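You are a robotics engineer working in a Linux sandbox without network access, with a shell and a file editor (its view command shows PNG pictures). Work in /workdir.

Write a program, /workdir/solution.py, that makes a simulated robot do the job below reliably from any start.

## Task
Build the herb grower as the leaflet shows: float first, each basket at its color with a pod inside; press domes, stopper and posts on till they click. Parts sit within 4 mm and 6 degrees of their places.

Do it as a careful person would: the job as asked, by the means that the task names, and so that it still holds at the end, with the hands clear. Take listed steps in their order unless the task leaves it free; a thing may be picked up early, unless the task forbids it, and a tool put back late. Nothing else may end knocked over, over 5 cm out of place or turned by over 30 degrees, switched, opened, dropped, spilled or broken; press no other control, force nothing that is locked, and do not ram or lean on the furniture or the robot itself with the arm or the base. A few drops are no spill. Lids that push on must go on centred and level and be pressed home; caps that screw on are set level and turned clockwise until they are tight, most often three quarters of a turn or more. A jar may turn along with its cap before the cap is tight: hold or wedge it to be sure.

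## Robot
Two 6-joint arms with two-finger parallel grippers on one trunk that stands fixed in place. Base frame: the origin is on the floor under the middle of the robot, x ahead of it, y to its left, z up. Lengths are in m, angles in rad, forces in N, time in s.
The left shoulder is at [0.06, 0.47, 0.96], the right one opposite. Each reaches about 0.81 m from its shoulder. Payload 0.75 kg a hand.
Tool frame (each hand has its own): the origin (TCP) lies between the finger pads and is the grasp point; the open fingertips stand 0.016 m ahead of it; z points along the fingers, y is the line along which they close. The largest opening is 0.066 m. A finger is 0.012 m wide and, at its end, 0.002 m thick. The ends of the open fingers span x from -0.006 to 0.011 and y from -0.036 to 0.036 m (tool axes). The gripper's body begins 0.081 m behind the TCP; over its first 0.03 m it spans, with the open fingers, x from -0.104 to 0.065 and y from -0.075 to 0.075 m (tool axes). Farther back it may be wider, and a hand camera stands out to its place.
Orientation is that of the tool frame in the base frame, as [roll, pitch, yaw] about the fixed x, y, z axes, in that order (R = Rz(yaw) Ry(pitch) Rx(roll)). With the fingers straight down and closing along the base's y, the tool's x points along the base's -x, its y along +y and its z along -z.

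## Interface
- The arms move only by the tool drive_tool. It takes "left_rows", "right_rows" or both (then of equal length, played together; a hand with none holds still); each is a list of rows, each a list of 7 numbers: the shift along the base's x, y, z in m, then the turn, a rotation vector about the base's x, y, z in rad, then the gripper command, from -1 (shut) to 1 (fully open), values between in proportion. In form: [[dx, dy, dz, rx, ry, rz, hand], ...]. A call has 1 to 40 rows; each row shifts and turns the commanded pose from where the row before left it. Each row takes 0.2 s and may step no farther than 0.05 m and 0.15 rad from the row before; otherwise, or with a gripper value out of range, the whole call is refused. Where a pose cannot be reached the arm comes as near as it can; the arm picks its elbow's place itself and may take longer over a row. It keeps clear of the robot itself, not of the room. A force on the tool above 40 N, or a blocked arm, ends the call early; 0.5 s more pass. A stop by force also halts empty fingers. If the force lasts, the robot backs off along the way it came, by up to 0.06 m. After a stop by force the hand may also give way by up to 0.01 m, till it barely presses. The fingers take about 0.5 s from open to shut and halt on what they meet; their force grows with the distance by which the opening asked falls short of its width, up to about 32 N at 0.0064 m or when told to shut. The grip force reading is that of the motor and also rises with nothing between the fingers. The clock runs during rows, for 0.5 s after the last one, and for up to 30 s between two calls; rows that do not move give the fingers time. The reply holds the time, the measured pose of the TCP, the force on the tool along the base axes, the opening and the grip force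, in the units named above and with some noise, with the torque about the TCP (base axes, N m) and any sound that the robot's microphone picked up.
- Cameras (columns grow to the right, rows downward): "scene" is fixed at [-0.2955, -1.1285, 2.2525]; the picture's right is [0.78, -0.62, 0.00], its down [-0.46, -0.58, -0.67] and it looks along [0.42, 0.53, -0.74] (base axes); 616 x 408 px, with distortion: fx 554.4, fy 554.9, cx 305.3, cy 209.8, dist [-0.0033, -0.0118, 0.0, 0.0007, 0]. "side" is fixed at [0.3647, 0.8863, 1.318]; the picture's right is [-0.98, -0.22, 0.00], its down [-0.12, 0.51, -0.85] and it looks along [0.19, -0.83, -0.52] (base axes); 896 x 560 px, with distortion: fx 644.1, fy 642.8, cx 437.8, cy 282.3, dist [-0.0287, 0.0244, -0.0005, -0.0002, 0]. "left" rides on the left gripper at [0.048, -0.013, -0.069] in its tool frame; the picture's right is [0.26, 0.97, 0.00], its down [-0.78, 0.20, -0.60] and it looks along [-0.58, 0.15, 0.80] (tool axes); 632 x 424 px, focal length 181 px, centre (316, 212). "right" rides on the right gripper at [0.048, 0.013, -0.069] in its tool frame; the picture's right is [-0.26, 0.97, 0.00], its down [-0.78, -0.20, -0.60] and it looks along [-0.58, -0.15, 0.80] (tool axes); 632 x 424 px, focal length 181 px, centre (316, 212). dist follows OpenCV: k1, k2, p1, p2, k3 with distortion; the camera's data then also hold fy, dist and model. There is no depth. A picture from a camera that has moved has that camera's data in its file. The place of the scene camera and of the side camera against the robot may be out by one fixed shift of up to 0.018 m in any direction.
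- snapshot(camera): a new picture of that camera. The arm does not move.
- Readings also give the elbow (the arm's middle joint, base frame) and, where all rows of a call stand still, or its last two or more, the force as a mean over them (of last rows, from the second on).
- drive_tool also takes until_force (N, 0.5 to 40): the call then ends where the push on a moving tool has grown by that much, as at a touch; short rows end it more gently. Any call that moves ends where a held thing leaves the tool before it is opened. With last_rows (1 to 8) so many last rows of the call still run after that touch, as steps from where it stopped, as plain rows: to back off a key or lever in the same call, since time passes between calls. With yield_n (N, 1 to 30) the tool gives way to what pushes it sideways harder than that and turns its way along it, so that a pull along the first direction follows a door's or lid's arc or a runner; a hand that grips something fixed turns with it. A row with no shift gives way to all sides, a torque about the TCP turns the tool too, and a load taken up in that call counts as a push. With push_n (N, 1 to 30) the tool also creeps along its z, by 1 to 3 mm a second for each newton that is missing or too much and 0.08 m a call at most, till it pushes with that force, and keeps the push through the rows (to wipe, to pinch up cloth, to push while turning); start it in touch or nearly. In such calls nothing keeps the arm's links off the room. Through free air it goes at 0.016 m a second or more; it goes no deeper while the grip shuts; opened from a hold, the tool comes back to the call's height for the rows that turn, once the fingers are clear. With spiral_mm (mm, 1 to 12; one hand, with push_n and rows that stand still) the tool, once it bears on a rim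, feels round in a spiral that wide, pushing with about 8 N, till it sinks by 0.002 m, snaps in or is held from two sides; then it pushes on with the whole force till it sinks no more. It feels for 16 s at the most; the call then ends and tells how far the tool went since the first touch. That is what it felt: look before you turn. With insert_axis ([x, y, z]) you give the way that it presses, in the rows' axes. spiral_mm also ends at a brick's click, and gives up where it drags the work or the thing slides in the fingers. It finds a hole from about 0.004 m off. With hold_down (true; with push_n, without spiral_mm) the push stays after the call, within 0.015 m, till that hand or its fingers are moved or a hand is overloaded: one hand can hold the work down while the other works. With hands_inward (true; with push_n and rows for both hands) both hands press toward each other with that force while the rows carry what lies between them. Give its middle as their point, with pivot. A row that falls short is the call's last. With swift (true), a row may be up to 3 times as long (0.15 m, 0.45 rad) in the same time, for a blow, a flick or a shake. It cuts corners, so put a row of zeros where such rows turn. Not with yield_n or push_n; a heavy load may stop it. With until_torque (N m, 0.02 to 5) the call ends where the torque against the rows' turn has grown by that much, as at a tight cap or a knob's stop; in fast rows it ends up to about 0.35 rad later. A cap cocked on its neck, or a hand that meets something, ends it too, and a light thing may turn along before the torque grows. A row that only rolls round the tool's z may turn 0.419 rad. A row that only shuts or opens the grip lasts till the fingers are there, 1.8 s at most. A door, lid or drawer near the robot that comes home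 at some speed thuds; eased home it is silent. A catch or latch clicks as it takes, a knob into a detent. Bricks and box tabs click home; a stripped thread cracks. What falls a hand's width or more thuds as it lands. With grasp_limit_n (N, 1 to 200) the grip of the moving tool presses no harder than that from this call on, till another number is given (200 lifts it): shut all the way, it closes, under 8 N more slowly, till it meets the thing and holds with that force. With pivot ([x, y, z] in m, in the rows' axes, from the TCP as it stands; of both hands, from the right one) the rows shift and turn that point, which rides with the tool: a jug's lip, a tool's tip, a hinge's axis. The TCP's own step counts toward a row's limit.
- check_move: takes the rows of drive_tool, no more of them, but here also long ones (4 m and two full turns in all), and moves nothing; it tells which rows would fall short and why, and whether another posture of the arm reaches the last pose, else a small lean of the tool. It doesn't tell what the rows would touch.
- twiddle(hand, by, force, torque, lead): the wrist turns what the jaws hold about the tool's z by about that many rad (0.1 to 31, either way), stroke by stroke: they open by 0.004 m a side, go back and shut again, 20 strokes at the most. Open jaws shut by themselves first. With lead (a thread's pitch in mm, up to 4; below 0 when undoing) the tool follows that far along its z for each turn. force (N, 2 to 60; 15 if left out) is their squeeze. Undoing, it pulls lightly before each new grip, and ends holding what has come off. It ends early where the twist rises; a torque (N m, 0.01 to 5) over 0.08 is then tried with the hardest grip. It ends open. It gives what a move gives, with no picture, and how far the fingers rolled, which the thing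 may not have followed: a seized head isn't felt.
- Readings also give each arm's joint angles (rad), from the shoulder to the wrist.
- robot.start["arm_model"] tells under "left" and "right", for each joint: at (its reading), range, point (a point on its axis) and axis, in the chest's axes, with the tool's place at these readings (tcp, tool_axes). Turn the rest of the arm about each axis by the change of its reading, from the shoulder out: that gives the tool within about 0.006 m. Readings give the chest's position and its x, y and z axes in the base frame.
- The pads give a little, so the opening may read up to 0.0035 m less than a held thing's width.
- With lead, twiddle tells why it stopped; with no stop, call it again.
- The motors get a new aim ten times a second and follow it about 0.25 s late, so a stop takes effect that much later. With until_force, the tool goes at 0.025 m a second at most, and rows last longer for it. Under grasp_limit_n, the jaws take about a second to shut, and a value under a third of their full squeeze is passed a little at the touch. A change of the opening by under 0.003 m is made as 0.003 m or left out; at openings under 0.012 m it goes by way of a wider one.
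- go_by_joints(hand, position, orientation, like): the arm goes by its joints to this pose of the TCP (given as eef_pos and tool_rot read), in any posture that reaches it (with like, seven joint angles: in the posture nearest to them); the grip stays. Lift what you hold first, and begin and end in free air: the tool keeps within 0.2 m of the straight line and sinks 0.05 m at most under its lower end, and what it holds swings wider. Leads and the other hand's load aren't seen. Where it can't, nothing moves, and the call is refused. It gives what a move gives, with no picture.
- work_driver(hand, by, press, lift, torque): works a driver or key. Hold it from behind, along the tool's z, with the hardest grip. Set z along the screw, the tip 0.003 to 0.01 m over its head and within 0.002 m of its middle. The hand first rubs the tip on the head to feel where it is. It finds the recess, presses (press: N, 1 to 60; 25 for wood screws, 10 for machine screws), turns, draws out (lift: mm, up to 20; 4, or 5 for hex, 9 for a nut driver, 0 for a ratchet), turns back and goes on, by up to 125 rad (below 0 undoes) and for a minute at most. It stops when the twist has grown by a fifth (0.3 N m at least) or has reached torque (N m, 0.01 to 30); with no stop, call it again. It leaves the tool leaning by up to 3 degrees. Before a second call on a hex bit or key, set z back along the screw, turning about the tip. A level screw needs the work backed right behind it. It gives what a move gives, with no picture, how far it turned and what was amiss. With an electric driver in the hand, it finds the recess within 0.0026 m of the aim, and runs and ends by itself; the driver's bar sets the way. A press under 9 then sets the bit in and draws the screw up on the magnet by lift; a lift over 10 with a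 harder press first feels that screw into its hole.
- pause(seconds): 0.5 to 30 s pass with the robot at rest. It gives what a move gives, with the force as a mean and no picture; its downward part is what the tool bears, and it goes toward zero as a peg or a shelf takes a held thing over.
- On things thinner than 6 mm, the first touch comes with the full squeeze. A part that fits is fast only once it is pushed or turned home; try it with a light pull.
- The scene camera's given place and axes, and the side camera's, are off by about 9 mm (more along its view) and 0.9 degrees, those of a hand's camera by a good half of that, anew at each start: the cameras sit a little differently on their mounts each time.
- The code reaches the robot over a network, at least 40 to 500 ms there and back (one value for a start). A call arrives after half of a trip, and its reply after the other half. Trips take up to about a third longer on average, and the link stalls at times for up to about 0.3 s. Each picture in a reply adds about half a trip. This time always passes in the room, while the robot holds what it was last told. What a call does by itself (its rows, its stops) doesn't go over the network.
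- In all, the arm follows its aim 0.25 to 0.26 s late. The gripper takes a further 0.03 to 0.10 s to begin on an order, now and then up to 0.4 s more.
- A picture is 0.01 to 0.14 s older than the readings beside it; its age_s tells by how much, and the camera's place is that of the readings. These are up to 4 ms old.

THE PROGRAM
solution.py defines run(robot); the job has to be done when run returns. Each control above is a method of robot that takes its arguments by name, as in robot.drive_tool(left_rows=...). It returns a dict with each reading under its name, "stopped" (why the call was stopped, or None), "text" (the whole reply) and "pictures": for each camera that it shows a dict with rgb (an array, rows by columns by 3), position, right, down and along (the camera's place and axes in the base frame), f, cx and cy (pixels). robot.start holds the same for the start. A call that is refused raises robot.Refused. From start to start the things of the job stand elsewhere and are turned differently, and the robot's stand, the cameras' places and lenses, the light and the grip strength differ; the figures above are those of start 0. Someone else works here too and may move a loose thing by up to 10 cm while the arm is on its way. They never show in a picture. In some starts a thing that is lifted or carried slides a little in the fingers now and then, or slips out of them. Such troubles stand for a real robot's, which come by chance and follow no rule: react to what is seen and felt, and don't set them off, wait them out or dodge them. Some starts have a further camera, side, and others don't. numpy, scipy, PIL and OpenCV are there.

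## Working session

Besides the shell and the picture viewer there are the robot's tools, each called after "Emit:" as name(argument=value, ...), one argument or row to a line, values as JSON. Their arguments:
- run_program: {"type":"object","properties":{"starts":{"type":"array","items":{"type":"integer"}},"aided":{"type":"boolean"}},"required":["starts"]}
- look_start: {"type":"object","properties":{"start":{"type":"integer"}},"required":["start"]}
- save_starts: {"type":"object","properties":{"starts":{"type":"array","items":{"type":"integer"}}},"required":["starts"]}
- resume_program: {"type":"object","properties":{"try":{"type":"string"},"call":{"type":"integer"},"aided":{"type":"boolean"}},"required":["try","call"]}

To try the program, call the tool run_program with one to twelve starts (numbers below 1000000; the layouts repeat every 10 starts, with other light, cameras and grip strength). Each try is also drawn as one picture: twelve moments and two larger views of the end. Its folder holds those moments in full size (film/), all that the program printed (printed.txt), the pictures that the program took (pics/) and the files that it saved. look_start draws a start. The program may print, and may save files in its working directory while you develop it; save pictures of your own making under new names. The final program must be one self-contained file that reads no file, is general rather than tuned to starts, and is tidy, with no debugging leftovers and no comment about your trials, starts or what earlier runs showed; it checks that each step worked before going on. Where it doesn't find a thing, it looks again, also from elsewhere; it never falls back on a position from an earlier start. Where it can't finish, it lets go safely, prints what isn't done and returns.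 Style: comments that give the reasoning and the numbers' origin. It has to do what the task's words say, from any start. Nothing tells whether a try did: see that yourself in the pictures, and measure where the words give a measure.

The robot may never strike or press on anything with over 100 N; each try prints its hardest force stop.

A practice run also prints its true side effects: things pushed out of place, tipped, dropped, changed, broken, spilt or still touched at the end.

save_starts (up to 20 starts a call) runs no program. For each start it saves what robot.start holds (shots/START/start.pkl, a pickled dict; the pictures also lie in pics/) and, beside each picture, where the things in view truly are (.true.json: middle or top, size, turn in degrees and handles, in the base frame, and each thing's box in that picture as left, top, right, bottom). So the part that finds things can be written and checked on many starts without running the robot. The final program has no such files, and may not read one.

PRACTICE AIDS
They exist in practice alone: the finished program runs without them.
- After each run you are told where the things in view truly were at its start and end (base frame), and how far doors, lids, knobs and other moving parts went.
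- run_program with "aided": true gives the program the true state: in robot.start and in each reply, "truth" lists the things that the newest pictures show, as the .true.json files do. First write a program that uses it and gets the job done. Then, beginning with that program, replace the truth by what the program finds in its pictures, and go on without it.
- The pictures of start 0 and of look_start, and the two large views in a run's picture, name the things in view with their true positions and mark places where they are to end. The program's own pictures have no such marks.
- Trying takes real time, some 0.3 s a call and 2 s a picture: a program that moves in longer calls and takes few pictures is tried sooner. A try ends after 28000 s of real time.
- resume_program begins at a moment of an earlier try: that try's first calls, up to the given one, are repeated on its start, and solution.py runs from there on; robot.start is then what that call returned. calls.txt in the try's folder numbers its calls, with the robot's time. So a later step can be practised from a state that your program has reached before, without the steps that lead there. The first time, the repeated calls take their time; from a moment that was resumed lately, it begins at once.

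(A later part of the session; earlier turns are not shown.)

```bash
cd /workdir && cat src/j_job.py
```

```text
# ---------------------------------------------------------------- the job

COLOURS = ("green", "purple", "yellow", "red")


class Job:
    def __init__(self, robot):
        self.arms = [Arm(robot, "left"), Arm(robot, "right")]
        self.room = Room()
        self.eyes, self.planner = Eyes(self.room, self.arms), Planner(self.room, self.arms)
        self.hands = Hands(self.room, self.eyes)
        self.trough, self.deck = Thing("trough", TROUGH, ["white"]), Thing("deck", DECK, ["bamboo"])
        self.lamp, self.float = Thing("lamp bar", LAMP, ["white"]), Thing("float", FLOAT, ["cork", "orange"])
        self.stopper = Thing("stopper", STOPPER, ["blue"])
        self.baskets = [Thing(f"{colour} basket", BASKET, [colour]) for colour in COLOURS]
        self.pods = [Thing("pod", POD, ["peat"]) for _ in COLOURS]
        self.domes = [Thing("dome", DOME, ["clear"]) for _ in COLOURS]
        self.posts = [Thing("post", POST) for _ in SOCKETS]
        self.trays = [Thing("small tray", SMALL_TRAY, ["grey", "clear"]), Thing("large tray", LARGE_TRAY, ["grey", "clear", "bamboo"])]
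        self.leaflet = Thing("leaflet", LEAFLET, ["white"])
        self.left_to_do, self.drags = ["everything"], 0

    def take_stock(self):
        """Calibrates the arms and finds all things, the large and plain ones first."""
        eyes, room, views = self.eyes, self.room, []
        for arm in self.arms:
            self.hands.rise(arm, max(1.04 - arm.tcp[2], 0.005))
        kinds = [[thing] for thing in (self.leaflet, self.trough, self.deck, self.lamp, *self.baskets, self.float, self.stopper)]
        kinds += [self.pods, self.trays[:1], self.domes, self.trays[1:], self.posts]
        for _ in range(3):
            views += eyes.survey()
            calibrate(self.arms, views)
            for k, alike in enumerate(kinds):
                if k == 0 or alike and alike[0].shape is DOME:
                    for arm in self.arms:
                        arm.paints = paints_of([view for view in views if view.arm is arm], self.trays[0])
                kinds[k] = alike and eyes.locate(alike, self.places_for(alike, views), views)
            if not any(kinds):
                break
        else:
            raise Trouble("these are nowhere to be seen: " + ", ".join(thing.name for alike in kinds for thing in alike))
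        room.table, room.work = np.mean([tray.pose[2, 3] for tray in self.trays]), [self.trough]
        # The lamp bar looks the same either way round; it is taken to lie as the deck beside it does.
        if self.lamp.pose[:3, 0] @ self.deck.pose[:3, 0] < 0:
            self.lamp.pose = self.lamp.pose @ pose(R=turn(2, np.pi))
        order = eyes.label_colours(self.deck, views, COLOURS)
        self.baskets = [self.baskets[COLOURS.index(colour)] for colour in order]
        note('stock', views[-1], [], room)  #dev

    def places_for(self, alike, views):
        """The large tray is mostly covered and the posts have no colour, so what they are next to leads to them."""
        shape, tray = alike[0].shape, self.trays[1]
        if shape is LEAFLET:
            return leaflet_guesses(views, self.room.table)
        if shape is POST:
            return [] if tray.pose is None else [tray.pose @ pose(np.array([*socket, 8]) * MM) for socket in SOCKETS]
        if shape is LARGE_TRAY:
            return [] if self.deck.pose is None else [self.deck.pose @ pose([0, -0.062, -0.020])]
        return self.eyes.candidates(alike[0], views, *WORK_PLACE, len(alike) + 2)

    def stages(self):
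        """The leaflet's steps: for each seat the parts that fit it."""
        trough, deck = [self.trough], [self.deck]
        ears = [Seat("post", trough, (x, 0, EAR_TOP - POST_PIN), POST_PIN, 10, clicks=True) for x in (-EAR_X, EAR_X)]
        return [[(Seat("float", trough, (*STEM_HOLE, FLOOR), 34, 7), [self.float])],
                [(Seat("deck", trough, (0, 0, RIM), 28, 4), deck)],
                [(Seat(basket.name, deck, (*hole, PLATE - FLANGE), FLANGE, 6), [basket])
                 for basket, hole in zip(self.baskets, BASKET_HOLES)],
                [(Seat(f"pod in the {basket.name}", [basket], (0, 0, 3), 33, 7, slides=22), self.pods) for basket in self.baskets],
                [(Seat(f"dome on the {basket.name}", [basket], (0, 0, COLLAR), 12, 7.5, clicks=True), self.domes)
                 for basket in self.baskets],
                [(Seat("stopper", deck, (*FILL_HOLE, PLATE - PLUG), PLUG, 5.5, clicks=True), [self.stopper])],
                [(ear, self.posts) for ear in ears],
                [(Seat("lamp bar", self.posts, (0, 0, POST_SHOULDER), 16.5, 5.5), [self.lamp])]]

    def nearest_arm(self, thing):
        return min(self.arms, key=lambda arm: norm(arm.shoulder - thing.middle) + 0.3 * norm(arm.tcp - thing.middle))

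    def place_trough(self):
        """Drags the trough nearer if the deck, a post or the lamp bar would hardly reach it."""
        pin = EAR_TOP - POST_PIN
        loads = [(self.deck, (0, 0, RIM)), (self.lamp, (0, 0, pin + POST_SHOULDER))]
        loads += [(post, (x, 0, pin)) for post, x in zip(self.posts, (-EAR_X, EAR_X))]
        while not self.trough.views:
            self.eyes.inspect(self.trough, self.nearest_arm(self.trough))
            goal = self.planner.better_place(self.trough, [(thing, pose(np.array(point) * MM)) for thing, point in loads])
            if goal is not None and self.drags < 4:
                self.drags, self.trough.views = self.drags + 1, []
                self.hands.drag(self.trough, self.planner.wall_pinch(self.trough, goal), goal)

    def recover(self, thing):
        """After a mishap the part is looked at anew, and also for whether it has left the hand."""
        thing.views = []
        for arm in self.arms:
            if arm.held:
                arm.ease()
                if arm.opening < 2 * MM:
                    arm.held, thing.askew, thing.rested = None, False, False
                    thing.pose = thing.shape.resting(thing.middle * [1, 1, 0] + self.room.table * UP)
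                    self.hands.rise(arm, 0.03)

    def advance(self, thing, seat):
        """One step of the part's way to its seat."""
        holder = next((arm for arm in self.arms if arm.held is thing), None)
        anchor = self.eyes.anchor
        if holder and not anchor.views and not thing.shape.round:
            self.hands.put_back(holder)         # a long part hides too much to search with it in hand
        elif not anchor.views and anchor is self.trough and not holder:
            self.place_trough()
        elif not anchor.views:
            self.eyes.inspect(anchor, holder or self.nearest_arm(anchor))
        elif holder:
            try:
                move = self.planner.next_move(thing, seat.release)
            except Trouble:
                self.hands.put_back(holder)
                raise
            say('place', thing.name, move.arm.name, move.last, move.cost)  #dev
            self.hands.insert(move, seat) if move.last else self.hands.set_down(holder, move.tool, holder.hold)
        elif not thing.views:
            self.eyes.inspect(thing, self.nearest_arm(thing))
        elif seat.holds(thing):
            self.room.work.append(thing)
        else:
            move = self.planner.pick(thing, seat.release)
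            say('pick', thing.name, move.arm.name, move.cost)  #dev
            # A long part will hide its seat, so that is measured first.
            unseen = [base for base in seat.bases if move.last and not thing.shape.round and not base.seen_by(move.arm)]
            if unseen:
                (self.eyes.inspect if unseen[0] is anchor else self.eyes.measure)(unseen[0], move.arm)
            elif not thing.seen_by(move.arm):
                self.eyes.inspect(thing, move.arm)
            else:
                self.hands.pick(thing, move)

    def secure(self, thing, seat):
        """Presses on a part till it clicks. One that sits well and has stood three hard presses is in."""
        if not self.eyes.anchor.views:
            self.eyes.inspect(self.eyes.anchor, self.nearest_arm(thing))
        move, clicks = self.planner.pushing(thing), [arm.clicks for arm in self.arms]
        if thing.shape is POST:
            self.eyes.measure(thing, move.arm)
            pressed = bool(thing.views) and self.hands.drive_in(thing, seat, self.planner.pushing(thing))
        else:
            pressed = self.hands.poke(thing, seat, move)
        thing.clicked, thing.presses = clicks != [arm.clicks for arm in self.arms], thing.presses + pressed
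        if thing.clicked:
            thing.askew = False
        elif pressed and thing.presses >= 3:
            print(f"The {seat.name} sits in its place, but no click was heard.")
        else:
            self.room.work.remove(thing)
            raise Trouble(f"the {thing.name} does not click")

    def mount(self, thing, seat):
        steps = iter(range(80))
        for patience in reversed(range(10)):
            try:
                while thing not in self.room.work:
                    if next(steps, None) is None:
                        raise Trouble(f"the {thing.name} does not get to its place")
                    self.advance(thing, seat)
                if seat.clicks and not thing.clicked:
                    self.secure(thing, seat)
                return
            except Trouble as trouble:
                say('TROUBLE', trouble)  #dev
                self.recover(thing)
                if not patience:
                    raise

    def build(self):
        self.take_stock()
        stages = self.stages()
        stages = [stages[k] for k in globals().get('ONLY', range(8))]  #dev
        self.left_to_do = [seat.name for stage in stages for seat, _ in stage]
        for stage in stages:
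            while stage:
                # Standing parts go first and near ones before far ones: that makes room round the others.
                seat, thing = min(((seat, thing) for seat, parts in stage for thing in parts if thing not in self.room.work),
                                  key=lambda pair: (lean_of(pair[1].pose) > 0.5) + norm(self.nearest_arm(pair[1]).shoulder - pair[1].middle))
                say('=====', seat.name)  #dev
                if thing.shape is LAMP and (self.posts[1].middle - self.posts[0].middle) @ self.trough.pose[:3, 0] < 0:
                    self.posts.reverse()
                self.mount(thing, seat)
                stage[:] = [entry for entry in stage if entry[0] is not seat]
                self.left_to_do.remove(seat.name)

    def clear_away(self):
        for arm in sorted(self.arms, key=lambda arm: not arm.held):
            try:
                if arm.held:
                    self.hands.put_away(arm)
                self.eyes.park(arm)
            except Trouble as trouble:
                print(f"The {arm.name} hand stays where it is: {trouble}.")


def run(robot):
    robot = Log(robot)  #dev
    job = Job(robot)
    try:
        job.build()
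    except Trouble as trouble:
        print(f"Stopped because {trouble}. Not done: {', '.join(job.left_to_do)}.")
    job.clear_away()
```

```bash
cd /workdir && cat src/h_eyes.py
```

```text
# ---------------------------------------------------------------- looking

# Tool poses that show the whole work place, 6 cm above the tallest part, and that turn the hand
# enough to calibrate the arm: x, y (m), heading and tilt (degrees).
SURVEY = {"left": [(.50, .45, 0, 10), (.53, .47, -60, 5), (.57, .48, -110, 15), (.48, .37, -160, -15), (.56, .37, 65, 15),
                   (.51, .40, -20, 30), (.52, .29, -80, 25), (.45, .18, -35, 25), (.44, .13, 35, 10), (.50, .25, -130, 10)],
          "right": [(.49, -.31, 0, 10), (.55, -.33, 75, 15), (.52, -.25, 130, 5), (.45, -.30, 170, -20), (.55, -.35, 20, 35),
                    (.51, -.28, -50, 10), (.49, -.19, 40, 25), (.42, -.12, -15, 15), (.47, -.13, 105, 15), (.42, -.08, 55, 40)]}
SURVEY_HEIGHT = {"left": 1.0, "right": 0.98}
WORK_PLACE = (0.3, -0.6), (0.88, 0.76)
FOUND = 0.28                # a thing that is there scores about 0.5, a bare place at most 0.15
PADS = (TIP - 5 * UP) * MM  # where the fingertips bear on a thing, in the tool frame


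def usual(thing):
    """The least share of its edges that a thing usually shows in a close picture. A dome's are faint,
    and a post mirrors its surroundings."""
    return 0.5 if thing.shape in (DOME, POST) else 0.62


def levelled(thing):
    """The thing's pose without a lean that is too slight to be real."""
    if lean_of(thing.pose) > min(6 * DEG, 6 * MM / max(thing.shape.height, 1 * MM)) or thing.shape is LEAFLET:
        return thing.pose
    R = turn(2, heading_of(thing.pose))
    return pose(thing.middle - R @ thing.shape.middle, R)


class Eyes:
    """Keeps the room's picture of the things true."""

    def __init__(self, room, arms):
        self.room, self.arms, self.surveys = room, arms, 0

    def park(self, arm):
        home = pose([0.28, 0.56 * arm.side, 1.08], tool_axes(0.3 * arm.side, 0))
        if norm(arm.tcp - home[:3, 3]) > 0.05:
            self.room.travel(arm, home)

    def use(self, arm):
        """Only one arm is over the table at a time."""
        for other in self.arms:
            if other is not arm:
                self.park(other)

    def survey(self):
        """Pictures of the whole work place; each survey looks from other sides than the one before."""
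        views, swivel = [], (0, 25, -25)[self.surveys % 3]
        self.surveys += 1
        for arm in self.arms:
            self.use(arm)
            for x, y, heading, tilt in SURVEY[arm.name]:
                T = pose([x, y, SURVEY_HEIGHT[arm.name]], tool_axes((heading + swivel) * DEG, tilt * DEG))
                if arm.slack(arm.ik(T)) > 0 and self.room.clearance(arm, arm.ik(T), arm.opening, loaded=True) > 0.02:
                    self.room.travel(arm, T)
                    views.append(arm.look())
        return views

    def locate(self, alike, poses, views):
        """Gives things of one kind the best of these poses, once fitted. Returns those that got none."""
        missing = list(alike)
        others = [thing for thing in self.room.things if thing not in alike]
        for score, edges, paint, trial in second_thoughts(alike[0], ranked(alike[0], poses, views, others), views, others):
            taken = any(norm(trial.middle - thing.middle) < 0.02 for thing in alike if thing not in missing)
            if missing and score > FOUND and not taken:
                thing = missing.pop(0)
                say('locate', thing.name, edges, paint, 'lean', lean_of(trial.pose) / DEG, trial.middle * 1000, '' if thing.pose is None else (trial.middle - thing.middle) * 1000)  #dev
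                self.put(thing, levelled(trial))
            elif missing and not taken: say('  weak', trial.name, edges, paint, trial.middle * 1000)  #dev
        return missing

    def put(self, thing, T):
        """The trough, and once it is on the deck, stand for all that is mounted."""
        if thing in self.room.work and thing is self.anchor:
            self.room.move_work(thing.pose, T)
        thing.pose = T
        if thing not in self.room.things:
            self.room.things.append(thing)

    @property
    def anchor(self):
        return next((thing for thing in self.room.work if thing.shape is DECK), self.room.work[0])

    def candidates(self, thing, views, low, high, places):
        """Poses that a thing's paint suggests: on the table or a tray, or on the deck once that is on."""
        room = self.room
        if thing.shape is POST:
            return tipped(thing.at(pose(thing.pose[:3, 3]))) if lean_of(thing.pose) < 30 * DEG else []
        mounted = thing.shape is DECK and thing in room.work
        poses = guesses(thing, views, room.table + mounted * (RIM * MM - DECK.rests[0][1]), low, high, places)
        if not thing.shape.round and thing.pose is not None:
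            # A close look may not show which end is which, but no push turns a thing right round.
            return [T @ pose(R=turn(2, np.pi * (T[:3, 0] @ thing.pose[:3, 0] < 0))) for T in poses]
        if thing.shape.clear and room.work:
            thing = Thing(thing.name, thing.shape, thing.paints + ["grey"])
            poses += guesses(thing, views, room.table, low, high, places)
        if room.work and self.anchor.shape is DECK and thing.shape.round:
            def over_deck(T):
                return (np.abs(place(inverse(self.anchor.pose) @ T, thing.shape.middle)[:2]) < DECK.box[1, :2]).all()

            poses = [T for T in poses if not over_deck(T)]
            if (np.abs(self.anchor.middle[:2] - np.add(low, high) / 2) < np.subtract(high, low) / 2 + 0.13).all():
                poses += filter(over_deck, guesses(thing, views, room.table + (RIM + 3) * MM, low, high, places))
        return poses

    def looks(self, arm, thing, distance, count):
        self.use(arm)
        views = []
        for _ in range(count):
            views.append(self.room.look_at(arm, thing, distance + 0.5 * thing.shape.radius, views))
        return views

    def inspect(self, thing, arm):
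        """Finds out from two sides how a thing lies. If it has gone, it is looked for in the 10 cm
        around, then everywhere."""
        thing.views, work = [], self.room.work
        for reach, distance, count in ((0.02, 0.17, 2), (0.13, 0.27, 3), (None, 0, 0)):
            views = self.looks(arm, thing, distance, count) if reach else self.survey()
            if count == 2 and thing is not self.anchor and self.anchor.distance(thing.middle[None], 1)[0] < 0.04:
                self.follow_work(views)
            spot = thing.middle[:2]
            area = (spot - reach - thing.shape.radius, spot + reach + thing.shape.radius) if reach else WORK_PLACE
            missing = self.locate([thing], [thing.pose] + self.candidates(thing, views, *area, 2), views)
            for view in views: note('inspect', view, [thing], self.room)  #dev
            if missing:
                continue
            if count != 2:
                views = self.looks(arm, thing, 0.17, 2)
                self.confirm(thing, views, 3, 3, 3 * (lean_of(thing.pose) > 0))
            thing.views = views
            for other in self.room.things:
                if other is not thing and other.shape.round and other not in work + [arm.held]:
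                    if norm(other.middle - thing.middle) < 0.12:
                        self.confirm(other, views, 2.5, 2)
            return
        raise Trouble(f"the {thing.name} is nowhere to be seen")

    def measure(self, thing, arm):
        """Makes the pose of a part in its seat exact. If it is not there, it is left without views,
        to be searched for."""
        views = self.looks(arm, thing, 0.17, 2)
        self.follow_work(views)
        if thing.shape is POST and not thing.clicked:
            self.locate([thing], self.candidates(thing, views, *WORK_PLACE, 1), views)
        there = self.confirm(thing, views, 0.8 if thing.shape is POST else 1.5, 2.5, 1.5) or 0
        thing.views = views if there > usual(thing) or thing.clicked else []
        for view in views: note('measure', view, [thing], self.room)  #dev

    def confirm(self, thing, views, shift, height, lean=None):
        """How well a thing shows where it was, as the share of its edges: 0 if it is not there, None if
        the pictures show too little of that place. If it is there, its pose is made exact. Shift, height
        (mm) and lean (degrees) say how far off it may be; unless told otherwise, a level thing stays level."""
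        trial, views = thing.at(thing.pose), showing(thing, views)
        others = [other for other in self.room.things if other is not thing]
        if sum(len(view.edges(thing, others)[0]) for view in views) < (20 if thing.shape.round else 35):
            say('confirm', thing.name, 'hidden')  #dev
            return None
        lean = 2 * (lean_of(thing.pose) > 1 * DEG or thing.shape is POST) if lean is None else lean
        edges = fit(trial, views, spread(trial, shift, height, lean, 2 if thing.shape.round else 1), others)
        paint = likeness(trial, views, others) if thing.shape.round and not thing.shape.clear else 1
        say('confirm', thing.name, edges, paint, (trial.middle - thing.middle) * 1000, gap(thing.pose, trial.pose)[3:] / DEG)  #dev
        if edges < usual(thing) - 0.12 or paint < 0.15:
            return 0
        self.put(thing, trial.pose)
        return edges

    def follow_work(self, views):
        """Keeps track of the trough and all that is on it. Past a long part so little of it shows
        that the fit could slide along the line of sight, so its height is then taken as known."""
        hidden = views[0].arm.held and not views[0].arm.held.shape.round
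        if self.confirm(self.anchor, views, *((1.2, 0.3) if hidden else (2.5, 1.5))) == 0:
            self.anchor.views = []
            note('work gone', views[-1], [self.anchor], self.room)  #dev
            raise Trouble("the trough is not where it was")

    def in_hand(self, arm, view):
        """Measures how the held thing sits, and returns the share of its edges that fit. The pads fix
        it across; along them it may have slid or swung. One picture tells little of its distance or of
        a short thing's swing, so the way it was taken counts till it has clearly changed."""
        thing, R, pads = arm.held, view.tool[:3, :3], place(view.tool, PADS)
        others, results = [other for other in self.room.things if other is not thing], []
        down = -UP - R[:, 1] * (R[:, 1] @ -UP)
        step = min(10 * MM / thing.shape.radius, 11 * DEG)
        swings = [k * step for k in sorted(range(-6, 7), key=abs) if abs(k) * step < 40 * DEG]
        slips = [(slide, turn(1, swing)) for slide in (0, 5 * MM, 10 * MM) for swing in swings]
        if thing.shape is DECK:                 # the pads have only its 8 mm edge, so it also tips endwise
            slips = [(0, turn(1, swing) @ turn(0, tip)) for swing in swings[:7] for tip in swings[:5]]
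        if thing.shape is POST:                 # its top, close to the camera, stands in front of the fingers
            view = view.without_fingers()
            slips = [(slide * MM, turn(1, swing * DEG)) for slide in (0, -4, 4, 8, 12, 16, 20) for swing in sorted(range(-15, 16, 3), key=abs)]
        loose = 1 if arm.took.grasp.width else 2.5
        swing = 2 * loose * min(1, thing.shape.radius / 0.05) ** 3
        for slide, slip in slips:
            trial = thing.at(shifted(view.tool @ pose(PADS, slip) @ pose(-PADS) @ arm.first_hold, slide * down))
            S = np.zeros((6, 7))
            S[:3, :3] = loose * R * [1 * MM, 0.5 * MM, 1 * MM]
            S[3:, 3:6] = R * np.array([loose, 3.5 if results else swing, loose]) * DEG
            S[:3, 3:6], S[:3, 6] = np.cross(S[3:, 3:6].T, trial.pose[:3, 3] - pads).T, down * (2.5 if results else 1) * MM
            edges, paint = fit(trial, [view], S, others, shake=0.15 * MM), likeness(trial, [view], others)
            if thing.shape is POST:
                score = edges + ends_shown(trial, view, others) - 0.04 * bool(results) - 0.004 * abs(slide / MM)
            else:
                # By chance a wrong pose finds up to 0.15 more of its edges than a fair one; a real slip shows far more.
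                score = edges + 0.2 * paint * (not thing.shape.clear) - (0.18 if thing.shape.round else 0.06) * bool(results)
            results.append((score, edges, paint, trial))
            if len(results) == 1 and edges > 0.82 and thing.shape is not POST:
                break
        _, edges, paint, trial = best = max(results, key=lambda result: result[0])
        hold = inverse(view.tool) @ trial.pose
        say('in hand', thing.name, [r[3] for r in results].index(trial), edges, paint, 'first', results[0][1], results[0][2], (place(hold @ inverse(arm.first_hold), PADS) - PADS) * 1000, gap(arm.first_hold, hold)[3:] / DEG, 'w', arm.opening * 1000)  #dev
        if edges > (0.4 if best is results[0] else 0.6):
            arm.hold, thing.pose = hold, arm.tool @ hold
            if best is not results[0]:
                arm.first_hold = hold
        return edges

    def label_colours(self, deck, views, colours):
        """The colours in the order of the deck's labels."""
        patch = np.array([(x, y, PLATE) for x in range(-20, 21, 4) for y in (-10, -8, 8, 10)])
        points = np.array([carry(deck.pose, (patch + [*label, 0]) * MM) for label in LABELS])
        share = {colour: votes(showing(deck, views)[:6], [colour], points).mean(1) for colour in colours}
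        say('labels', {c: np.round(s * 100) for c, s in share.items()})  #dev
        return max(itertools.permutations(colours), key=lambda order: sum(share[c][k] for k, c in enumerate(order)))
```

```bash
cd /workdir && cat src/g_plan.py src/e_fit.py
```

```text
# ---------------------------------------------------------------- planning

LIFT = 0.055                # a straight lift that frees any part from its rack, cup or socket
CARRY = 0.8                 # the cost of one more pick and place; a tilt of 40 degrees costs 1
SEAT_COUNTS = 2.5           # a tilt weighs more at the seat, where a millimetre matters


def strain(arm, T):
    """How awkward tool poses are for the arm, the lift from them included; infinite out of reach.
    With the elbow bent by less than 1 rad, the hand's height begins to scatter from call to call."""
    near = norm(T[..., :3, 3] - HAND * T[..., :3, 2] - arm.shoulder) < norm(UPPER_ARM) + FOREARM
    slack, elbow, q = np.zeros(near.shape), np.zeros(near.shape), arm.ik(T[near])
    slack[near], elbow[near] = np.minimum(arm.slack(q), arm.slack(arm.ik(shifted(T[near], LIFT * UP)))), q[:, 2]
    tilt = np.arccos(np.clip(-T[..., 2, 2], -1, 1))
    return np.where(slack > 0, (tilt / (40 * DEG)) ** 2 + 4 * np.maximum(0.15 - slack, 0) + 0.7 * np.maximum(1 - elbow, 0), np.inf)


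def tool_poses(shape, poses, grasps):
    """The tool's pose for each pose of a thing, each grasp, and each turn that leaves the thing the same."""
    turns = pose(R=turn(2, HEADINGS if shape.round else [0.0]))
    return np.asarray(poses)[:, None, None] @ (turns @ np.array([grasp.pose for grasp in grasps])[:, None])


class Move:
    """A pick or a placing: the arm, its grasp, the tool's pose, and the cost of the whole route."""

    def __init__(self, arm, grasp, tool, cost, last):
        self.arm, self.grasp, self.tool, self.cost, self.last = arm, grasp, tool, cost, last


class Planner:
    """Neither arm reaches everything, and a grasp that suits a lying part does not suit its seat. So a
    part may be set down on the way and taken anew, also by the other arm."""

    def __init__(self, room, arms):
        self.room, self.arms, self.chance = room, arms, np.random.default_rng(0)

    @property
    def trays(self):
        return [thing for thing in self.room.things if thing.shape in (SMALL_TRAY, LARGE_TRAY)]

    def on_table(self, points, margin):
        """The table is sure to be under the trays and between them."""
        sides = ConvexHull(np.vstack([carry(tray.pose, tray.shape.skin)[:, :2] for tray in self.trays])).equations
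        return (points[..., :2] @ sides[:, :2].T + sides[:, 2]).max(-1) < -margin

    def rests(self, thing):
        """Free, level places for a thing, standing and, unless it stands already, lying."""
        shape, room = thing.shape, self.room
        spots = grid((0.25, -0.6), (0.75, 0.6), room.table, 0.016).reshape(-1, 3)
        spots = spots[self.on_table(spots, 0.005)]
        ways = [] if shape is POST else [(0, 0, 1)]             # a post would topple off its pin
        if lean_of(thing.pose) > 30 * DEG or shape is POST:
            ways += [(lean, yaw, 9) for lean, _ in shape.rests[1:2] if lean < 2 for yaw in HEADINGS[::3]]
        if not shape.round:
            ways = [(0, yaw, 9) for yaw in HEADINGS[::2]]
        poses = []
        for lean, yaw, every in ways:
            skin = carry(shape.resting(0 * UP, lean, yaw), shape.skin[::len(shape.skin) // 40 + 1])
            foot = spots[::every, None] + (skin + 8 * MM * unit(skin * [1, 1, 0])) * [1, 1, 0]
            on_tray = np.any([tray.distance(foot + 4 * MM * UP) < 0 for tray in self.trays], axis=0)
            level = spots[::every] + 8 * MM * UP * on_tray[:, :1]
            raised = level[:, None] + np.maximum(skin, [-1, -1, 12 * MM])
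            free = (on_tray.all(1) | ~on_tray.any(1)) & (room.distance(raised, [thing]).min(1) > 10 * MM)
            poses += [shape.resting(spot, lean, yaw) for spot in level[free]]
        return poses

    def crowding(self, arm, T, opening, thing):
        """How near the open hand comes to other things at tool poses and on its way down to them.
        The fingertips are meant to end close above the support, so they need room only higher up."""
        heights, wanted = np.array([2, 6, 20, LIFT / MM]) * MM, np.array([1, 8, 12, 12]) * MM
        clearance = self.room.clearance(arm, arm.ik(shifted(T[:, None], heights[:, None] * UP)), opening, [thing])
        return np.where(clearance.min(1) > -2.5 * MM, 1.5 * np.maximum(1 - clearance / wanted, 0).max(1), np.inf)

    def next_move(self, thing, goal):
        """The first move of the cheapest route to the goal, or with no goal to any rest: the pick, or
        if the thing is in a hand, the placing."""
        holder = next((arm for arm in self.arms if arm.held is thing), None)
        grasps = thing.shape.grasps + ([Grasp(inverse(holder.hold), 0, holder.took.grasp.opening)] if holder else [])
        poses = [thing.pose, thing.pose if goal is None else goal] + self.rests(thing)
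        tools = tool_poses(thing.shape, poses, grasps)
        # Costs by place, arm, grasp and turn.
        costs = np.stack([strain(arm, tools) for arm in self.arms], 1) + np.array([grasp.cost for grasp in grasps])[:, None]
        costs[1] *= np.inf if goal is None else SEAT_COUNTS
        costs[0] += 0.4 * np.array([not thing.seen_by(arm) for arm in self.arms])[:, None, None]
        costs[np.isnan(costs)] = np.inf
        checked = np.zeros(costs.shape[:3], bool)
        if holder:
            own = self.arms.index(holder), -1
            placing = costs[(slice(None), *own)].copy()
            costs[0], costs[:, :, -1], checked[0] = np.inf, np.inf, True
            costs[(slice(None), *own)], costs[(0, *own)] = placing, 0
            costs[(1, *own)] += np.inf if thing.askew else 0
        # Telling what the hand would touch is slow, so it is done only along the best route so far.
        while True:
            route, total = cheapest(costs.min(-1) + 0.15 * ~checked, goal is None)
            if not route:
                raise Trouble(f"no arm can take the {thing.name} to its place")
            todo = [step for step in route if not checked[step]]
            if not todo:
                n, a, k = step = route[1 if holder else 0]
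                return Move(self.arms[a], grasps[k], tools[n, k, costs[step].argmin()], total, route[1][0] == 1)
            for n, a, k in todo:
                some = np.isfinite(costs[n, a, k])
                costs[n, a, k, some] += self.crowding(self.arms[a], tools[n, k, some], grasps[k].opening, thing)
                checked[n, a, k] = True

    def improvise(self, thing, arm):
        """A pick for a round thing that no usual grasp gets at, by a random search that narrows down on
        the best. The fingers may stand askew to its axis, since they square it as they close."""
        outward = np.arctan2(*(thing.middle - arm.shoulder)[1::-1]) / DEG
        # A height on the axis, where that lies in the tool frame, heading, tilt, roll, and the opening.
        low = np.array([5, -1, -6, 9, outward - 60, 0, -100, 20])
        high = np.array([thing.shape.height / MM - 4, 6, 6, 16, outward + 60, 65, 100, 66])
        x = self.chance.uniform(low, high, (20000, 8))
        for narrowing in 0.08 * 0.85 ** np.arange(14):
            x[:, 7] = np.round(x[:, 7] / 3) * 3
            R = tool_axes(x[:, 4] * DEG, x[:, 5] * DEG) @ turn(2, x[:, 6] * DEG)
            T = pose(carry(thing.pose, x[:, :1] * MM * UP) - (R @ x[:, 1:4, None])[..., 0] * MM, R)
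            skew, awkward = np.abs(R[:, :, 1] @ thing.pose[:3, 2]), strain(arm, T)
            room = np.full(len(x), -np.inf)
            for opening in np.unique(x[:, 7]):
                some = np.isfinite(awkward) & (skew < 0.45) & (x[:, 7] == opening)
                if some.any():
                    room[some] = np.min([self.room.clearance(arm, arm.ik(shifted(T[some], height * UP)), opening * MM)
                                         for height in (0.5 * MM, 20 * MM)], axis=0) / MM
            best = np.argsort(awkward + 3 * skew + 0.3 * x[:, 3] - np.minimum(room, 5))[:60]
            T, room, opening = T[best[0]], room[best[0]], x[best[0], 7] * MM
            x = np.vstack([x[best], np.repeat(x[best], 25, 0) + self.chance.normal(size=(1500, 8)) * (high - low) * narrowing])
            x = np.clip(x, low, high)
        say('improvise', thing.name, x[0].round(0), round(room, 1))  #dev
        return Move(arm, Grasp(inverse(thing.pose) @ T, None, opening), T, 10, False) if room > -2 else None

    def pick(self, thing, goal):
        try:
            return self.next_move(thing, goal)
        except Trouble:
            if not thing.shape.round:
                raise
        for arm in sorted(self.arms, key=lambda arm: norm(arm.shoulder - thing.middle)):
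            move = self.improvise(thing, arm)
            if move:
                return move
        raise Trouble(f"no hand can get at the {thing.name}")

    def pushing(self, thing):
        """The handiest way to press on a thing."""
        pushes = thing.shape.pushes
        tools = tool_poses(thing.shape, [thing.pose], pushes)[0]
        costs = np.array([strain(arm, tools) + 1.5 * norm(arm.tcp - thing.middle) for arm in self.arms])
        for arm, own in zip(self.arms, costs):
            some = np.isfinite(own)
            if some.any():
                own[some] += (self.crowding(arm, tools[some], pushes[0].opening, thing)
                              + 0.03 * np.abs(arm.ik(tools[some]) - arm.q).max(-1))
        a, k, n = np.unravel_index(costs.argmin(), costs.shape)
        if np.isinf(costs[a, k, n]):
            raise Trouble(f"no hand can press on the {thing.name}")
        return Move(self.arms[a], pushes[k], tools[k, n], costs[a, k, n], True)

    def better_place(self, trough, loads):
        """Where to drag the trough so that the long parts, which stay in one hand, reach it with little
        tilt (the small ones lie between these). Loads are such parts, each with its seat's pose in the
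        trough's frame. None if the trough stands well."""
        steps = np.array([(x, y, 0, 0, 0, yaw) for yaw in np.arange(-60, 61, 15) * DEG
                          for x, y, _ in grid((-0.16, -0.16), (0.161, 0.161), 0, 0.02).reshape(-1, 3)])
        effort = 15 * norm(steps[:, :3]) + 1.5 * np.abs(steps[:, 5])
        steps, effort = steps[np.argsort(effort)], np.sort(effort)
        # It needs room all along its way; overhanging the trays' line by 5 cm it still stands safely.
        foot = trough.shape.skin[trough.shape.skin[:, 2] < 5 * MM][::2]
        keep = self.on_table(carry(nudged(trough.pose, steps), foot[::4]), -0.05).all(1)
        for share in (1, 0.75, 0.5, 0.25):
            way = carry(nudged(trough.pose, share * steps[keep]), foot)
            keep[keep] = self.room.distance(way, self.room.work, table=False).min(1) > 0.012 * share
        keep[0] = True
        places, worst = nudged(trough.pose, steps[keep]), 0
        for thing, seat in loads:
            grasps = [grasp for grasp in thing.shape.grasps if grasp.pose[2, 2] < -0.45]
            tools = tool_poses(thing.shape, [thing.pose, *places @ seat], grasps)
            costs = [strain(arm, tools).min(-1) + [grasp.cost for grasp in grasps] for arm in self.arms]
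            worst = np.maximum(worst, np.min([(cost[0] + SEAT_COUNTS * cost[1:]).min(-1) for cost in costs], axis=0))
        best = np.argmin(worst + effort[keep])
        say('pull? worst', worst[0], worst[best], steps[keep][best] * [1000, 1000, 0, 0, 0, 1 / DEG])  #dev
        return places[best] if worst[0] > 3 and best > 0 else None

    def wall_pinch(self, trough, goal):
        """Where to take the trough to drag it to a goal. Pulled at r and moving by v it turns by
        (r x v) / k^2, where k is about 85 mm, the mean reach of its foot; that should be the turn wanted."""
        tools = tool_poses(TROUGH, [trough.pose, goal], TROUGH.grasps)[:, :, 0]
        step, k = gap(trough.pose, goal), 0.085
        astray = np.cross(tools[0, :, :3, 3] - trough.middle, step[:3])[:, 2] - k ** 2 * step[5]
        costs = np.array([strain(arm, tools).sum(0) for arm in self.arms]) + 30 * np.abs(astray) / np.hypot(norm(step[:3]), k * step[5])
        for arm, own in zip(self.arms, costs):
            own[np.abs(np.diff(arm.ik(tools), axis=0)).max((0, 2)) > 2] = np.inf        # the wrist would have to unwind
            some = np.isfinite(own)
            if some.any():
                own[some] += self.crowding(arm, tools[0, some], TROUGH.grasps[0].opening, trough)
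        a, g = np.unravel_index(costs.argmin(), costs.shape)
        if np.isinf(costs[a, g]):
            raise Trouble("no hand reaches the trough")
        say('pinch', self.arms[a].name, costs[a, g], astray[g] / k ** 2 / DEG, TROUGH.grasps[g].pose[:3, 3] * 1000)  #dev
        return Move(self.arms[a], TROUGH.grasps[g], tools[0, g], costs[a, g], False)


def cheapest(costs, anywhere):
    """The cheapest route from place 0 to place 1 (or anywhere else) with up to five picks, as the
    (place, arm, grasp) of each pick and placing, and its cost."""
    flat = costs.reshape(len(costs), -1)
    left = np.where((np.arange(len(flat)) == 1) | anywhere, 0, np.inf)
    for _ in range(5):
        left[0] = np.inf
        after = flat + left[:, None]
        before = flat + after.min(0) + CARRY
        left = np.minimum(left, before.min(1))
    route, n = [], 0
    while np.isfinite(left[0]) and left[n] > 0:
        hold = before[n].argmin()
        route += [(m, *np.unravel_index(hold, costs.shape[1:])) for m in (n, after[:, hold].argmin())]
        n = route[-1][0]
    return route, left[0]


# ---------------------------------------------------------------- fitting shapes to pictures

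def fit(thing, views, spread, others=(), reaches=(4, 3, 2, 1.5, 1, 1), shake=0.5 * MM):
    """Moves a thing till its edges lie on the pictures' steps, and returns the share of them that do.
    The spread says how far it may be from where it was: a matrix whose columns are such steps.
    Shake is how far each camera may be from its reckoned place."""
    start, size = thing.pose, spread.shape[1]
    x = np.zeros(size)                      # in units of the spread
    for reach in reaches:
        H, g, found, sought = np.eye(size), x.copy(), 0, 5
        for view in views:
            points, planes = view.edges(thing, others)
            if len(points) < 5:
                continue
            # A step of reach beyond the first is a pixel, or 1.5 mm where that is more.
            wide = 1 + (reach - 1) * np.clip(1.5 * MM * view.f / np.median(view.project(points)[1]), 1, 4)
            off, sure, scale = view.steps_near(points, planes, wide)
            # Edge points less than 4 pixels apart share their errors and count as one.
            crowd = np.minimum(1, scale * 2.5 * MM / 4)
            weight = crowd * sure / (1 + (off / (0.6 * wide)) ** 2) / (0.5 ** 2 + (0.3 * MM * scale) ** 2)
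            # Blur and round corners make a thing look up to a pixel larger or smaller all round, just as
            # if it were nearer or farther. That and the shake are each picture's own unknowns.
            swell = planes @ unit(points.mean(0) - view.eye)
            swell *= (0.7 + 0.2 * MM * scale) / max(swell.std(), 1e-3)
            J = np.c_[scale[:, None] * np.c_[planes, np.cross(points - start[:3, 3], planes)] @ spread, off]
            own = np.c_[scale[:, None] * planes * shake, swell]
            mixed = own.T @ (weight[:, None] * J)
            A = J.T @ (weight[:, None] * J) - mixed.T @ np.linalg.solve(own.T @ (weight[:, None] * own) + np.eye(4), mixed)
            H, g = H + A[:-1, :-1], g - A[:-1, -1]
            found, sought = found + (crowd * sure * (np.abs(off) < 0.8 + 0.4 * MM * scale)).sum(), sought + crowd.sum()
        x -= np.linalg.solve(H, g)
        thing.pose = nudged(start, spread @ x)
    return found / sought


def ends_shown(thing, view, others):
    """The share of a slender thing's cross edges that lie on strong steps; its sides fit however far it slides."""
    points, planes = view.edges(thing, others)
    across = np.abs(planes @ thing.pose[:3, 2]) > 0.15
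    if not across.any():
        return 0
    off, sure, scale = view.steps_near(points[across], planes[across], 1)
    return (sure ** 4 * (np.abs(off) < 0.8 + 0.2 * MM * scale)).sum() / (across.sum() + 5)
```

```bash
cd /workdir && cat src/e_find.py src/c_parts.py
```

```text
# ---------------------------------------------------------------- finding things

CELL = 3 * MM


def white_of(views):
    """What a camera makes of white: the brightest 3 % of its pixels show the trough, lamp or leaflet.
    The cast is taken from those that are not overexposed."""
    def brightest(colours):
        return hue_of(np.median(colours[colours.min(1) >= np.percentile(colours.min(1), 97)], 0))

    colours = np.vstack([view.rgb[view.clear > 0][::7] for view in views])
    return np.append(brightest(colours[colours.max(1) < 245])[:2], brightest(colours)[2])


def paints_of(views, tray):
    """The paints as the camera that took these pictures sees them. A dome differs from the tray by less
    than white can be judged, so once the small tray is found, both are reckoned from its own colour."""
    paints, white = np.float32(list(PAINTS.values())), white_of(views)
    paints[:, :3] += white
    if tray.pose is not None:
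        points, colours = carry(tray.pose, grid((-0.15, -0.05), (0.15, 0.115), 8 * MM, 8 * MM).reshape(-1, 3)), []
        for view in views:
            pixels, depth = view.project(points)
            colours += list(view.at(view.rgb, pixels[(view.at(view.clear, pixels) > 0) & (depth > 0.03) & (depth < 0.45)]))
        if len(colours) > 100:
            paints[np.isin(list(PAINTS), ["grey", "clear"]), :3] += np.median(hue_of(colours), 0) - white - LIT_TRAY
    return paints


def votes(views, paints, points):
    """For each point, the share of the pictures that show one of the paints there; near ones count more."""
    agree, total = 0, 0.3
    for view in views:
        pixels, depth = view.project(points)
        weight = view.at(view.clear, pixels) * (depth > 0.03) * 0.3 / np.maximum(norm(points - view.eye), 0.2)
        agree, total = agree + weight * view.at(view.shows(paints), pixels), total + weight
    return agree / total


def grid(low, high, z, cell=CELL):
    x, y = np.meshgrid(np.arange(low[0], high[0], cell), np.arange(low[1], high[1], cell), indexing="ij")
    return np.stack([x, y, 0 * x + z], -1)


def stencil(thing, z):
    """A level cut through a thing: above 0 within its outline, below 0 in a band around it."""
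    half = CELL * np.ceil(thing.shape.radius / CELL + 5)
    solid = thing.distance(grid((-half, -half), (half + CELL / 2,) * 2, z)) < 1 * MM
    inside = np.zeros(solid.shape, np.uint8)
    cv2.drawContours(inside, cv2.findContours(np.uint8(solid), cv2.RETR_EXTERNAL, cv2.CHAIN_APPROX_NONE)[0], -1, 1, -1)
    away = cv2.distanceTransform(1 - inside, cv2.DIST_L2, 5)
    band = (away > 1) & (away < 5.5)
    return np.float32(inside / max(inside.sum(), 1) - band / max(band.sum(), 1))


def guesses(thing, views, table, low, high, places):
    """Poses at which the thing's outline holds much of its paint and little lies around it."""
    shape, ways, scores = thing.shape, [], []
    for lean, support in shape.rests:
        model = thing.at(shape.resting((table + support) * UP, lean))
        if shape.round:
            heights = table + support + np.ptp(carry(model.pose, shape.skin)[:, 2]) * np.array([0.3, 0.6, 0.88])
        else:
            heights = table + support + np.array([1 * MM, shape.solids[0].top - 1 * MM])
        layers = [(np.float32(votes(views, thing.paints, grid(low, high, z))), stencil(model, z)) for z in heights]
        yaws = np.arange(0.0, 360, 4 if not shape.round else 15 if np.sin(lean) > 0.1 else 360)
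        ways.append(np.array([shape.resting(support * UP, lean, yaw * DEG) for yaw in yaws]))
        scores.append(np.array([np.mean([matched(share, cut, yaw) for share, cut in layers], 0) for yaw in yaws]))
    spots, found = grid(low, high, table), []
    best = np.max([own.max(0) for own in scores], 0)
    for _ in range(places):
        if best.max() < 0.05:
            break
        apart = 0.7 * min(shape.radius, 0.045) if shape.round else 0.07
        near = norm(spots - spots[np.unravel_index(best.argmax(), best.shape)]) < apart
        best[near] = 0
        # Paint tells poorly which end is which, so each way of resting there gets its chance.
        for own_ways, own in zip(ways, scores):
            here = own[:, near]
            way, spot = np.unravel_index(np.argsort(-here, axis=None)[:60 * len(here)], here.shape)
            poses = shifted(own_ways[way], spots[near][spot])
            merit = here[way, spot] - (overhang(thing, poses, views) if shape.round else 0)
            for _ in range(4 if shape.round else 2):
                if np.isfinite(merit.max()):
                    found.append(poses[merit.argmax()])
                    axis = 2 if shape.round else 0
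                    merit[poses[:, :3, axis] @ found[-1][:3, axis] > np.cos(25 * DEG if shape.round else 1.5)] = -np.inf
    return found


def matched(share, cut, yaw):
    turned = cv2.warpAffine(cut, cv2.getRotationMatrix2D((len(cut) // 2,) * 2, yaw, 1), cut.shape)
    return cv2.filter2D(share, -1, turned, borderType=cv2.BORDER_CONSTANT)


def overhang(thing, poses, views):
    """How far the thing would stick out of its paint at each pose, in mm on average. Only the table's
    paint is surely behind it; any other may be something in front, and counts half."""
    points = carry(poses, thing.shape.skin[::len(thing.shape.skin) // 50 + 1])
    near, total = showing(thing.at(poses[0]), views)[:8], 0
    for view in near:
        pixels, depth = view.project(points)
        away = cv2.distanceTransform(np.uint8(~view.shows(thing.paints)), cv2.DIST_L2, 3)
        off = np.minimum(view.at(away, pixels) * depth / view.f / MM, 5) * view.at(view.clear, pixels)
        total += (off * (0.5 + 0.5 * view.at(view.shows(["table"]), pixels))).mean(1) / len(near)
    return total


def spread(thing, shift, height, lean, yaw):
    """How far a thing may be off (mm and degrees), turning about its middle; a post about its foot."""
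    S = np.diag([shift * MM, shift * MM, height * MM, lean * DEG, lean * DEG, yaw * DEG])
    if thing.shape is not POST or lean_of(thing.pose) > 30 * DEG:
        S[:3, 3:] = np.cross(S[3:, 3:].T, thing.pose[:3, 3] - thing.middle).T
    return S


def likeness(thing, views, others):
    """How well the thing's outline and the patch of its paint overlap in the pictures, 0 to 1."""
    if not thing.paints:
        return 0.3              # bare metal mirrors its surroundings; its edges alone have to tell
    radius, paints = thing.shape.radius, thing.paints
    trays = [other.distance(thing.middle[None], 1)[0] for other in others if other.shape in (SMALL_TRAY, LARGE_TRAY)]
    if thing.shape.clear and trays and min(trays) > 0.03:
        paints = paints + ["grey"]          # on anything darker than the tray a dome looks like the tray
    across, depths = np.linspace(-1.15, 1.15, 15) * radius, np.arange(-radius, radius, 3 * MM)
    both, either = 0, 5
    for view in views:
        sight = unit(thing.middle - view.eye)
        u = unit(np.cross(sight, view.camera[:3, 1] + view.camera[:3, 0]))
        points = (thing.middle + across[:, None, None] * u + across[:, None] * np.cross(sight, u)).reshape(-1, 3)
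        pixels, depth = view.project(points)
        seen = (view.at(view.clear, pixels) > 0) & (depth > 0.03)
        if seen.any():
            walk = points[seen, None] + depths[:, None] * unit(points[seen] - view.eye)[:, None]
            solid = thing.distance(walk, 0) < 0
            covered, painted = solid.any(1), view.at(view.shows(paints), pixels[seen])
            first = np.where(covered[:, None], walk[np.arange(len(walk)), solid.argmax(1)], points[seen])
            counts = view.unhidden(first, others)
            both, either = both + (covered & painted)[counts].sum(), either + (covered | painted)[counts].sum()
    return both / either


def showing(thing, views):
    """The pictures that show some of the thing, the nearest first."""
    points = carry(thing.pose, thing.shape.skin)
    views = [view for view in views if view.at(view.clear, view.project(points)[0]).mean() > (0.3 if thing.shape.round else 0.12)]
    return sorted(views, key=lambda view: norm(view.eye - thing.middle))


def ranked(thing, poses, views, others):
    """The thing fitted from each of the poses, as (score, edges, paint, thing), the best first."""
    trials = []
    for T in poses:
        trial = thing.at(T)
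        lying = trial.shape.round and 0.5 < lean_of(T) < 2.6
        loose = spread(trial, 5, 4, 4, 10) if lying else spread(trial, 6, 6, 3 if trial.shape.round else 0.5, 3)
        near = showing(trial, views)[:12]
        reaches = (4, 3, 2, 1.5, 1) if trial.shape.round else (6, 5, 4, 4, 3, 2, 1.5, 1)
        edges, paint = fit(trial, near, loose, others, reaches), likeness(trial, near, others)
        skin = carry(trial.pose, trial.shape.skin) + 4 * MM * UP          # clear of what it stands on
        # Where pictures leave it open, a thing is rather as it was than not, and rather not upside down.
        belief = 1.12 if T is thing.pose else 0.88 if lean_of(T) > 2.6 else 1
        if not any((other.distance(skin) < -2 * MM).mean() > 0.15
                   or other.shape is trial.shape and norm(other.middle - trial.middle) < 14 * MM for other in others):
            trials.append((belief * edges * (paint + 0.2), edges, paint, trial))
    return sorted(trials, key=lambda trial: -trial[0])


def tipped(thing):
    """Poses of a standing thing that leans: a post about its foot, in the play of its socket (8 degrees),
    anything else about its middle, as on a tray's edge or a seat's rim."""
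    most, pivot = (8 * DEG, 0 * UP) if thing.shape is POST else (28 * DEG, thing.shape.middle)
    return [pose(place(thing.pose, pivot), turn(2, heading) @ turn(1, lean)) @ pose(-pivot)
            for lean in (most / 2, most) for heading in HEADINGS[::3]]


def on_edge(thing, others):
    """Whether a small thing stands partly on a tray and partly beside it."""
    trays = [other for other in others if other.shape in (SMALL_TRAY, LARGE_TRAY)]
    return any(abs(tray.shape.solids[0].section(x, y)) < thing.shape.box[1, 0] and z < thing.shape.middle[2] + 0.02
               for tray in trays for x, y, z in [place(inverse(tray.pose), thing.middle)])


def second_thoughts(thing, trials, views, others):
    """A fit stays near where it began. So unless nearly all its edges were found, the best trial is
    tried again: a long thing slid along its long edges, which fit anywhere, and a standing one tipped,
    if there is a reason why it might lean."""
    if not trials or trials[0][1] > 0.8:
        return trials
    best, poses = trials[0][3], []
    if not best.shape.round:
        poses = [best.pose @ pose([side * far * MM, 0, 0]) for far in (12, 25, 38, 51) for side in (1, -1)]
    elif lean_of(best.pose) < 40 * DEG and best.shape is not POST and (thing.askew or on_edge(best, others)):
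        poses = tipped(best)
    return sorted(trials + ranked(best, poses, views, others), key=lambda trial: -trial[0])


def leaflet_guesses(views, table):
    """Poses of the leaning card at which it is white just inside its foot and sides, and not just outside."""
    x, y, yaw = (a.ravel() for a in np.meshgrid(np.arange(0.6, 1, 0.012), np.arange(-0.3, 0.45, 0.024), np.arange(-42, 43, 6) * DEG))
    poses = pose(np.c_[x, y, 0 * x + table], turn(2, yaw) @ turn(1, -61 * DEG))
    rim = [[(inward, y, 0) for y in np.linspace(-180, 180, 9)]
           + [(x, side * (211 - inward), 0) for x in (40, 110, 180) for side in (1, -1)] for inward in (12, -12)]
    inside, outside = (votes(views, ["white"], carry(poses, np.array(points) * MM)).mean(1) for points in rim)
    return poses[np.argsort(outside - inside)[:3]]


# The kit and its two trays, as measured in close pictures. Weights are in N. Most feet have a
# 2 mm chamfer, so the lowest edge that shows lies that much above the support.
EAR_X, EAR_TOP, RIM, FLOOR, PLATE = 141, 50, 66, 6, 8
FLANGE, COLLAR, POST_PIN, POST_SHOULDER, PLUG = 43, 46, 18, 158, 8.5
STEM_HOLE, FILL_HOLE = (103, 22), (103, -22)
BASKET_HOLES = [(x, 8) for x in (-100, -48, 4, 56)]
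LABELS = [(x, -34) for x, _ in BASKET_HOLES]
RACK_HOLES = [(x, -92) for x in (-114, -38, 38, 114)]
SOCKETS = [(-50, -105), (50, -105)]
TROUGH = Shape(Slab(2, RIM, rounded(260, 110, 11), rounded(249, 99, 6)),
               Turned(ring(35.5, 30, FLOOR, 40), *STEM_HOLE),
               *[Turned(ring(26.4, 10, 2, EAR_TOP), x) for x in (-EAR_X, EAR_X)],
               hidden=[Slab(0, FLOOR, rounded(256, 106, 9))],
               grasps=[pinch([x, y, RIM - 10], heading + flip, tilt, 10, 5.5, 24)
                       for x, y, heading in [(x, y, 0) for x in range(-100, 101, 25) for y in (-52.2, 52.2)]
                       + [(x, y, 90) for x in (-127.2, 127.2) for y in (-27, 27)]
                       for flip in (0, 180) for tilt in range(-40, 41, 10)])
# The deck is wider than the hand, so a finger goes into each of two neighbouring holes.
DECK = Shape(Slab(2, PLATE, rounded(260, 110, 11), circle(10.5, *STEM_HOLE), circle(23, *FILL_HOLE),
                  *[circle(34, *hole) for hole in BASKET_HOLES]),
             marks=[lines_at(rounded(45.5, 25.5, 0.1, *label), PLATE) for label in LABELS], weight=1.2, rests=[(0, 20)],
             grasps=[pinch([x + 26, y, 4], heading, tilt, 11, 18.5, 19, ((x + 26) / 80) ** 2)
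                     for x, y in BASKET_HOLES[:3] for heading in (-90, 90) for tilt in range(-40, 41, 10)])
LAMP = Shape(Slab(2, 14, rounded(310, 40, 11), circle(9.6, -EAR_X), circle(9.6, EAR_X)), weight=1.2, rests=[(0, 20)],
             grasps=[pinch([x, 0, 7], heading, tilt, 10, 40, 16, (x / 22) ** 2)
                     for x in range(-40, 41, 10) for heading in (0, 180) for tilt in range(-40, 41, 10)])
BASKET = Shape(Turned([(0, 0), (11.1, 0.7), (15.6, FLANGE), (21.4, FLANGE), (21.4, COLLAR), (17.4, COLLAR), (17.4, 58),
                       (14.2, 58), (13.3, FLANGE), (9, 3), (0, 3)]), rests=[(0, 8), (76, 2), (180, 2)],
               grasps=round_grasps(COLLAR + 2.5, 34.8, (FLANGE + 1.5, 42.8), (12, 26)), squeeze=12)
POD = Shape(Turned([(0, 0), (6.5, 0), (8.4, 2), (12.4, 46.5), (0, 47)]), marks=[lines_at(circle(6), 47.5)],
            rests=[(0, 6), (85, 4), (180, 4)], grasps=round_grasps(35, 24.5, (38, 24.5), (14, 20)), squeeze=6)
DOME = Shape(Turned([(0, 0), (20.1, 0)] + [(20.2 * np.cos(a), 13 + 20.2 * np.sin(a)) for a in np.arange(0, 90, 10) * DEG]
                    + [(0, 33.2)]), marks=[lines_at(circle(35.2), 0)], clear=True, rests=[(0, 6), (180, 4)],
             grasps=round_grasps(3, 41), pushes=pushes_on(32), squeeze=12)
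FLOAT = Shape(Turned([(0, 0), (11.5, 0), (13.5, 2), (13.5, 20.5), (3.7, 22.5), (3.7, 84), (0, 84)]), rests=[(0, 6), (90, 2)],
              grasps=round_grasps(66, 7.4, (45, 7.4), (11, 27)), squeeze=15)
STOPPER = Shape(Turned([(0, 0), (9.8, 0), (11.7, 2), (11.7, PLUG), (14.7, PLUG), (14.7, 21), (0, 22)]),
                rests=[(0, 4), (90, 2), (180, 4)], grasps=round_grasps(PLUG + 2, 29.4, (14, 29.4)), pushes=pushes_on(21.5))
POST = Shape(Turned([(0, 0), (4.3, 0), (4.3, POST_PIN), (7.4, POST_PIN), (7.4, POST_SHOULDER), (4.2, POST_SHOULDER),
                     (4.2, 172.5), (2.5, 174.5), (0, 174.5)]), weight=0.5, rests=[(0, 6), (90, 2)],
             grasps=round_grasps(110, 14.8, (100, 14.8)), pushes=pushes_on(POST_SHOULDER + 2.5, 8.4))
LEAFLET = Shape(Slab(-2, 0, rounded(306, 422, 0.1, 153)))       # it stands at 61 degrees
SMALL_TRAY = Shape(Slab(0, 8, rounded(330, 250, 14)),
                   Slab(50, 54, rounded(310, 52, 0.1, 0, -92), *[circle(34, *hole) for hole in RACK_HOLES]),
                   *[Turned(ring(32, 21, 8, 22), x, -22) for x, _ in RACK_HOLES],
                   hidden=[Slab(8, 50, rounded(6, 52, 0.1, x, -92)) for x in (-152, 152)])
LARGE_TRAY = Shape(Slab(0, 8, rounded(330, 250, 14)), *[Turned(ring(23, 11, 8, 25.5), *socket) for socket in SOCKETS],
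                   hidden=[Slab(8, 20, rounded(8, 180, 0.1, x, 20)) for x in (-107, 107)])
```

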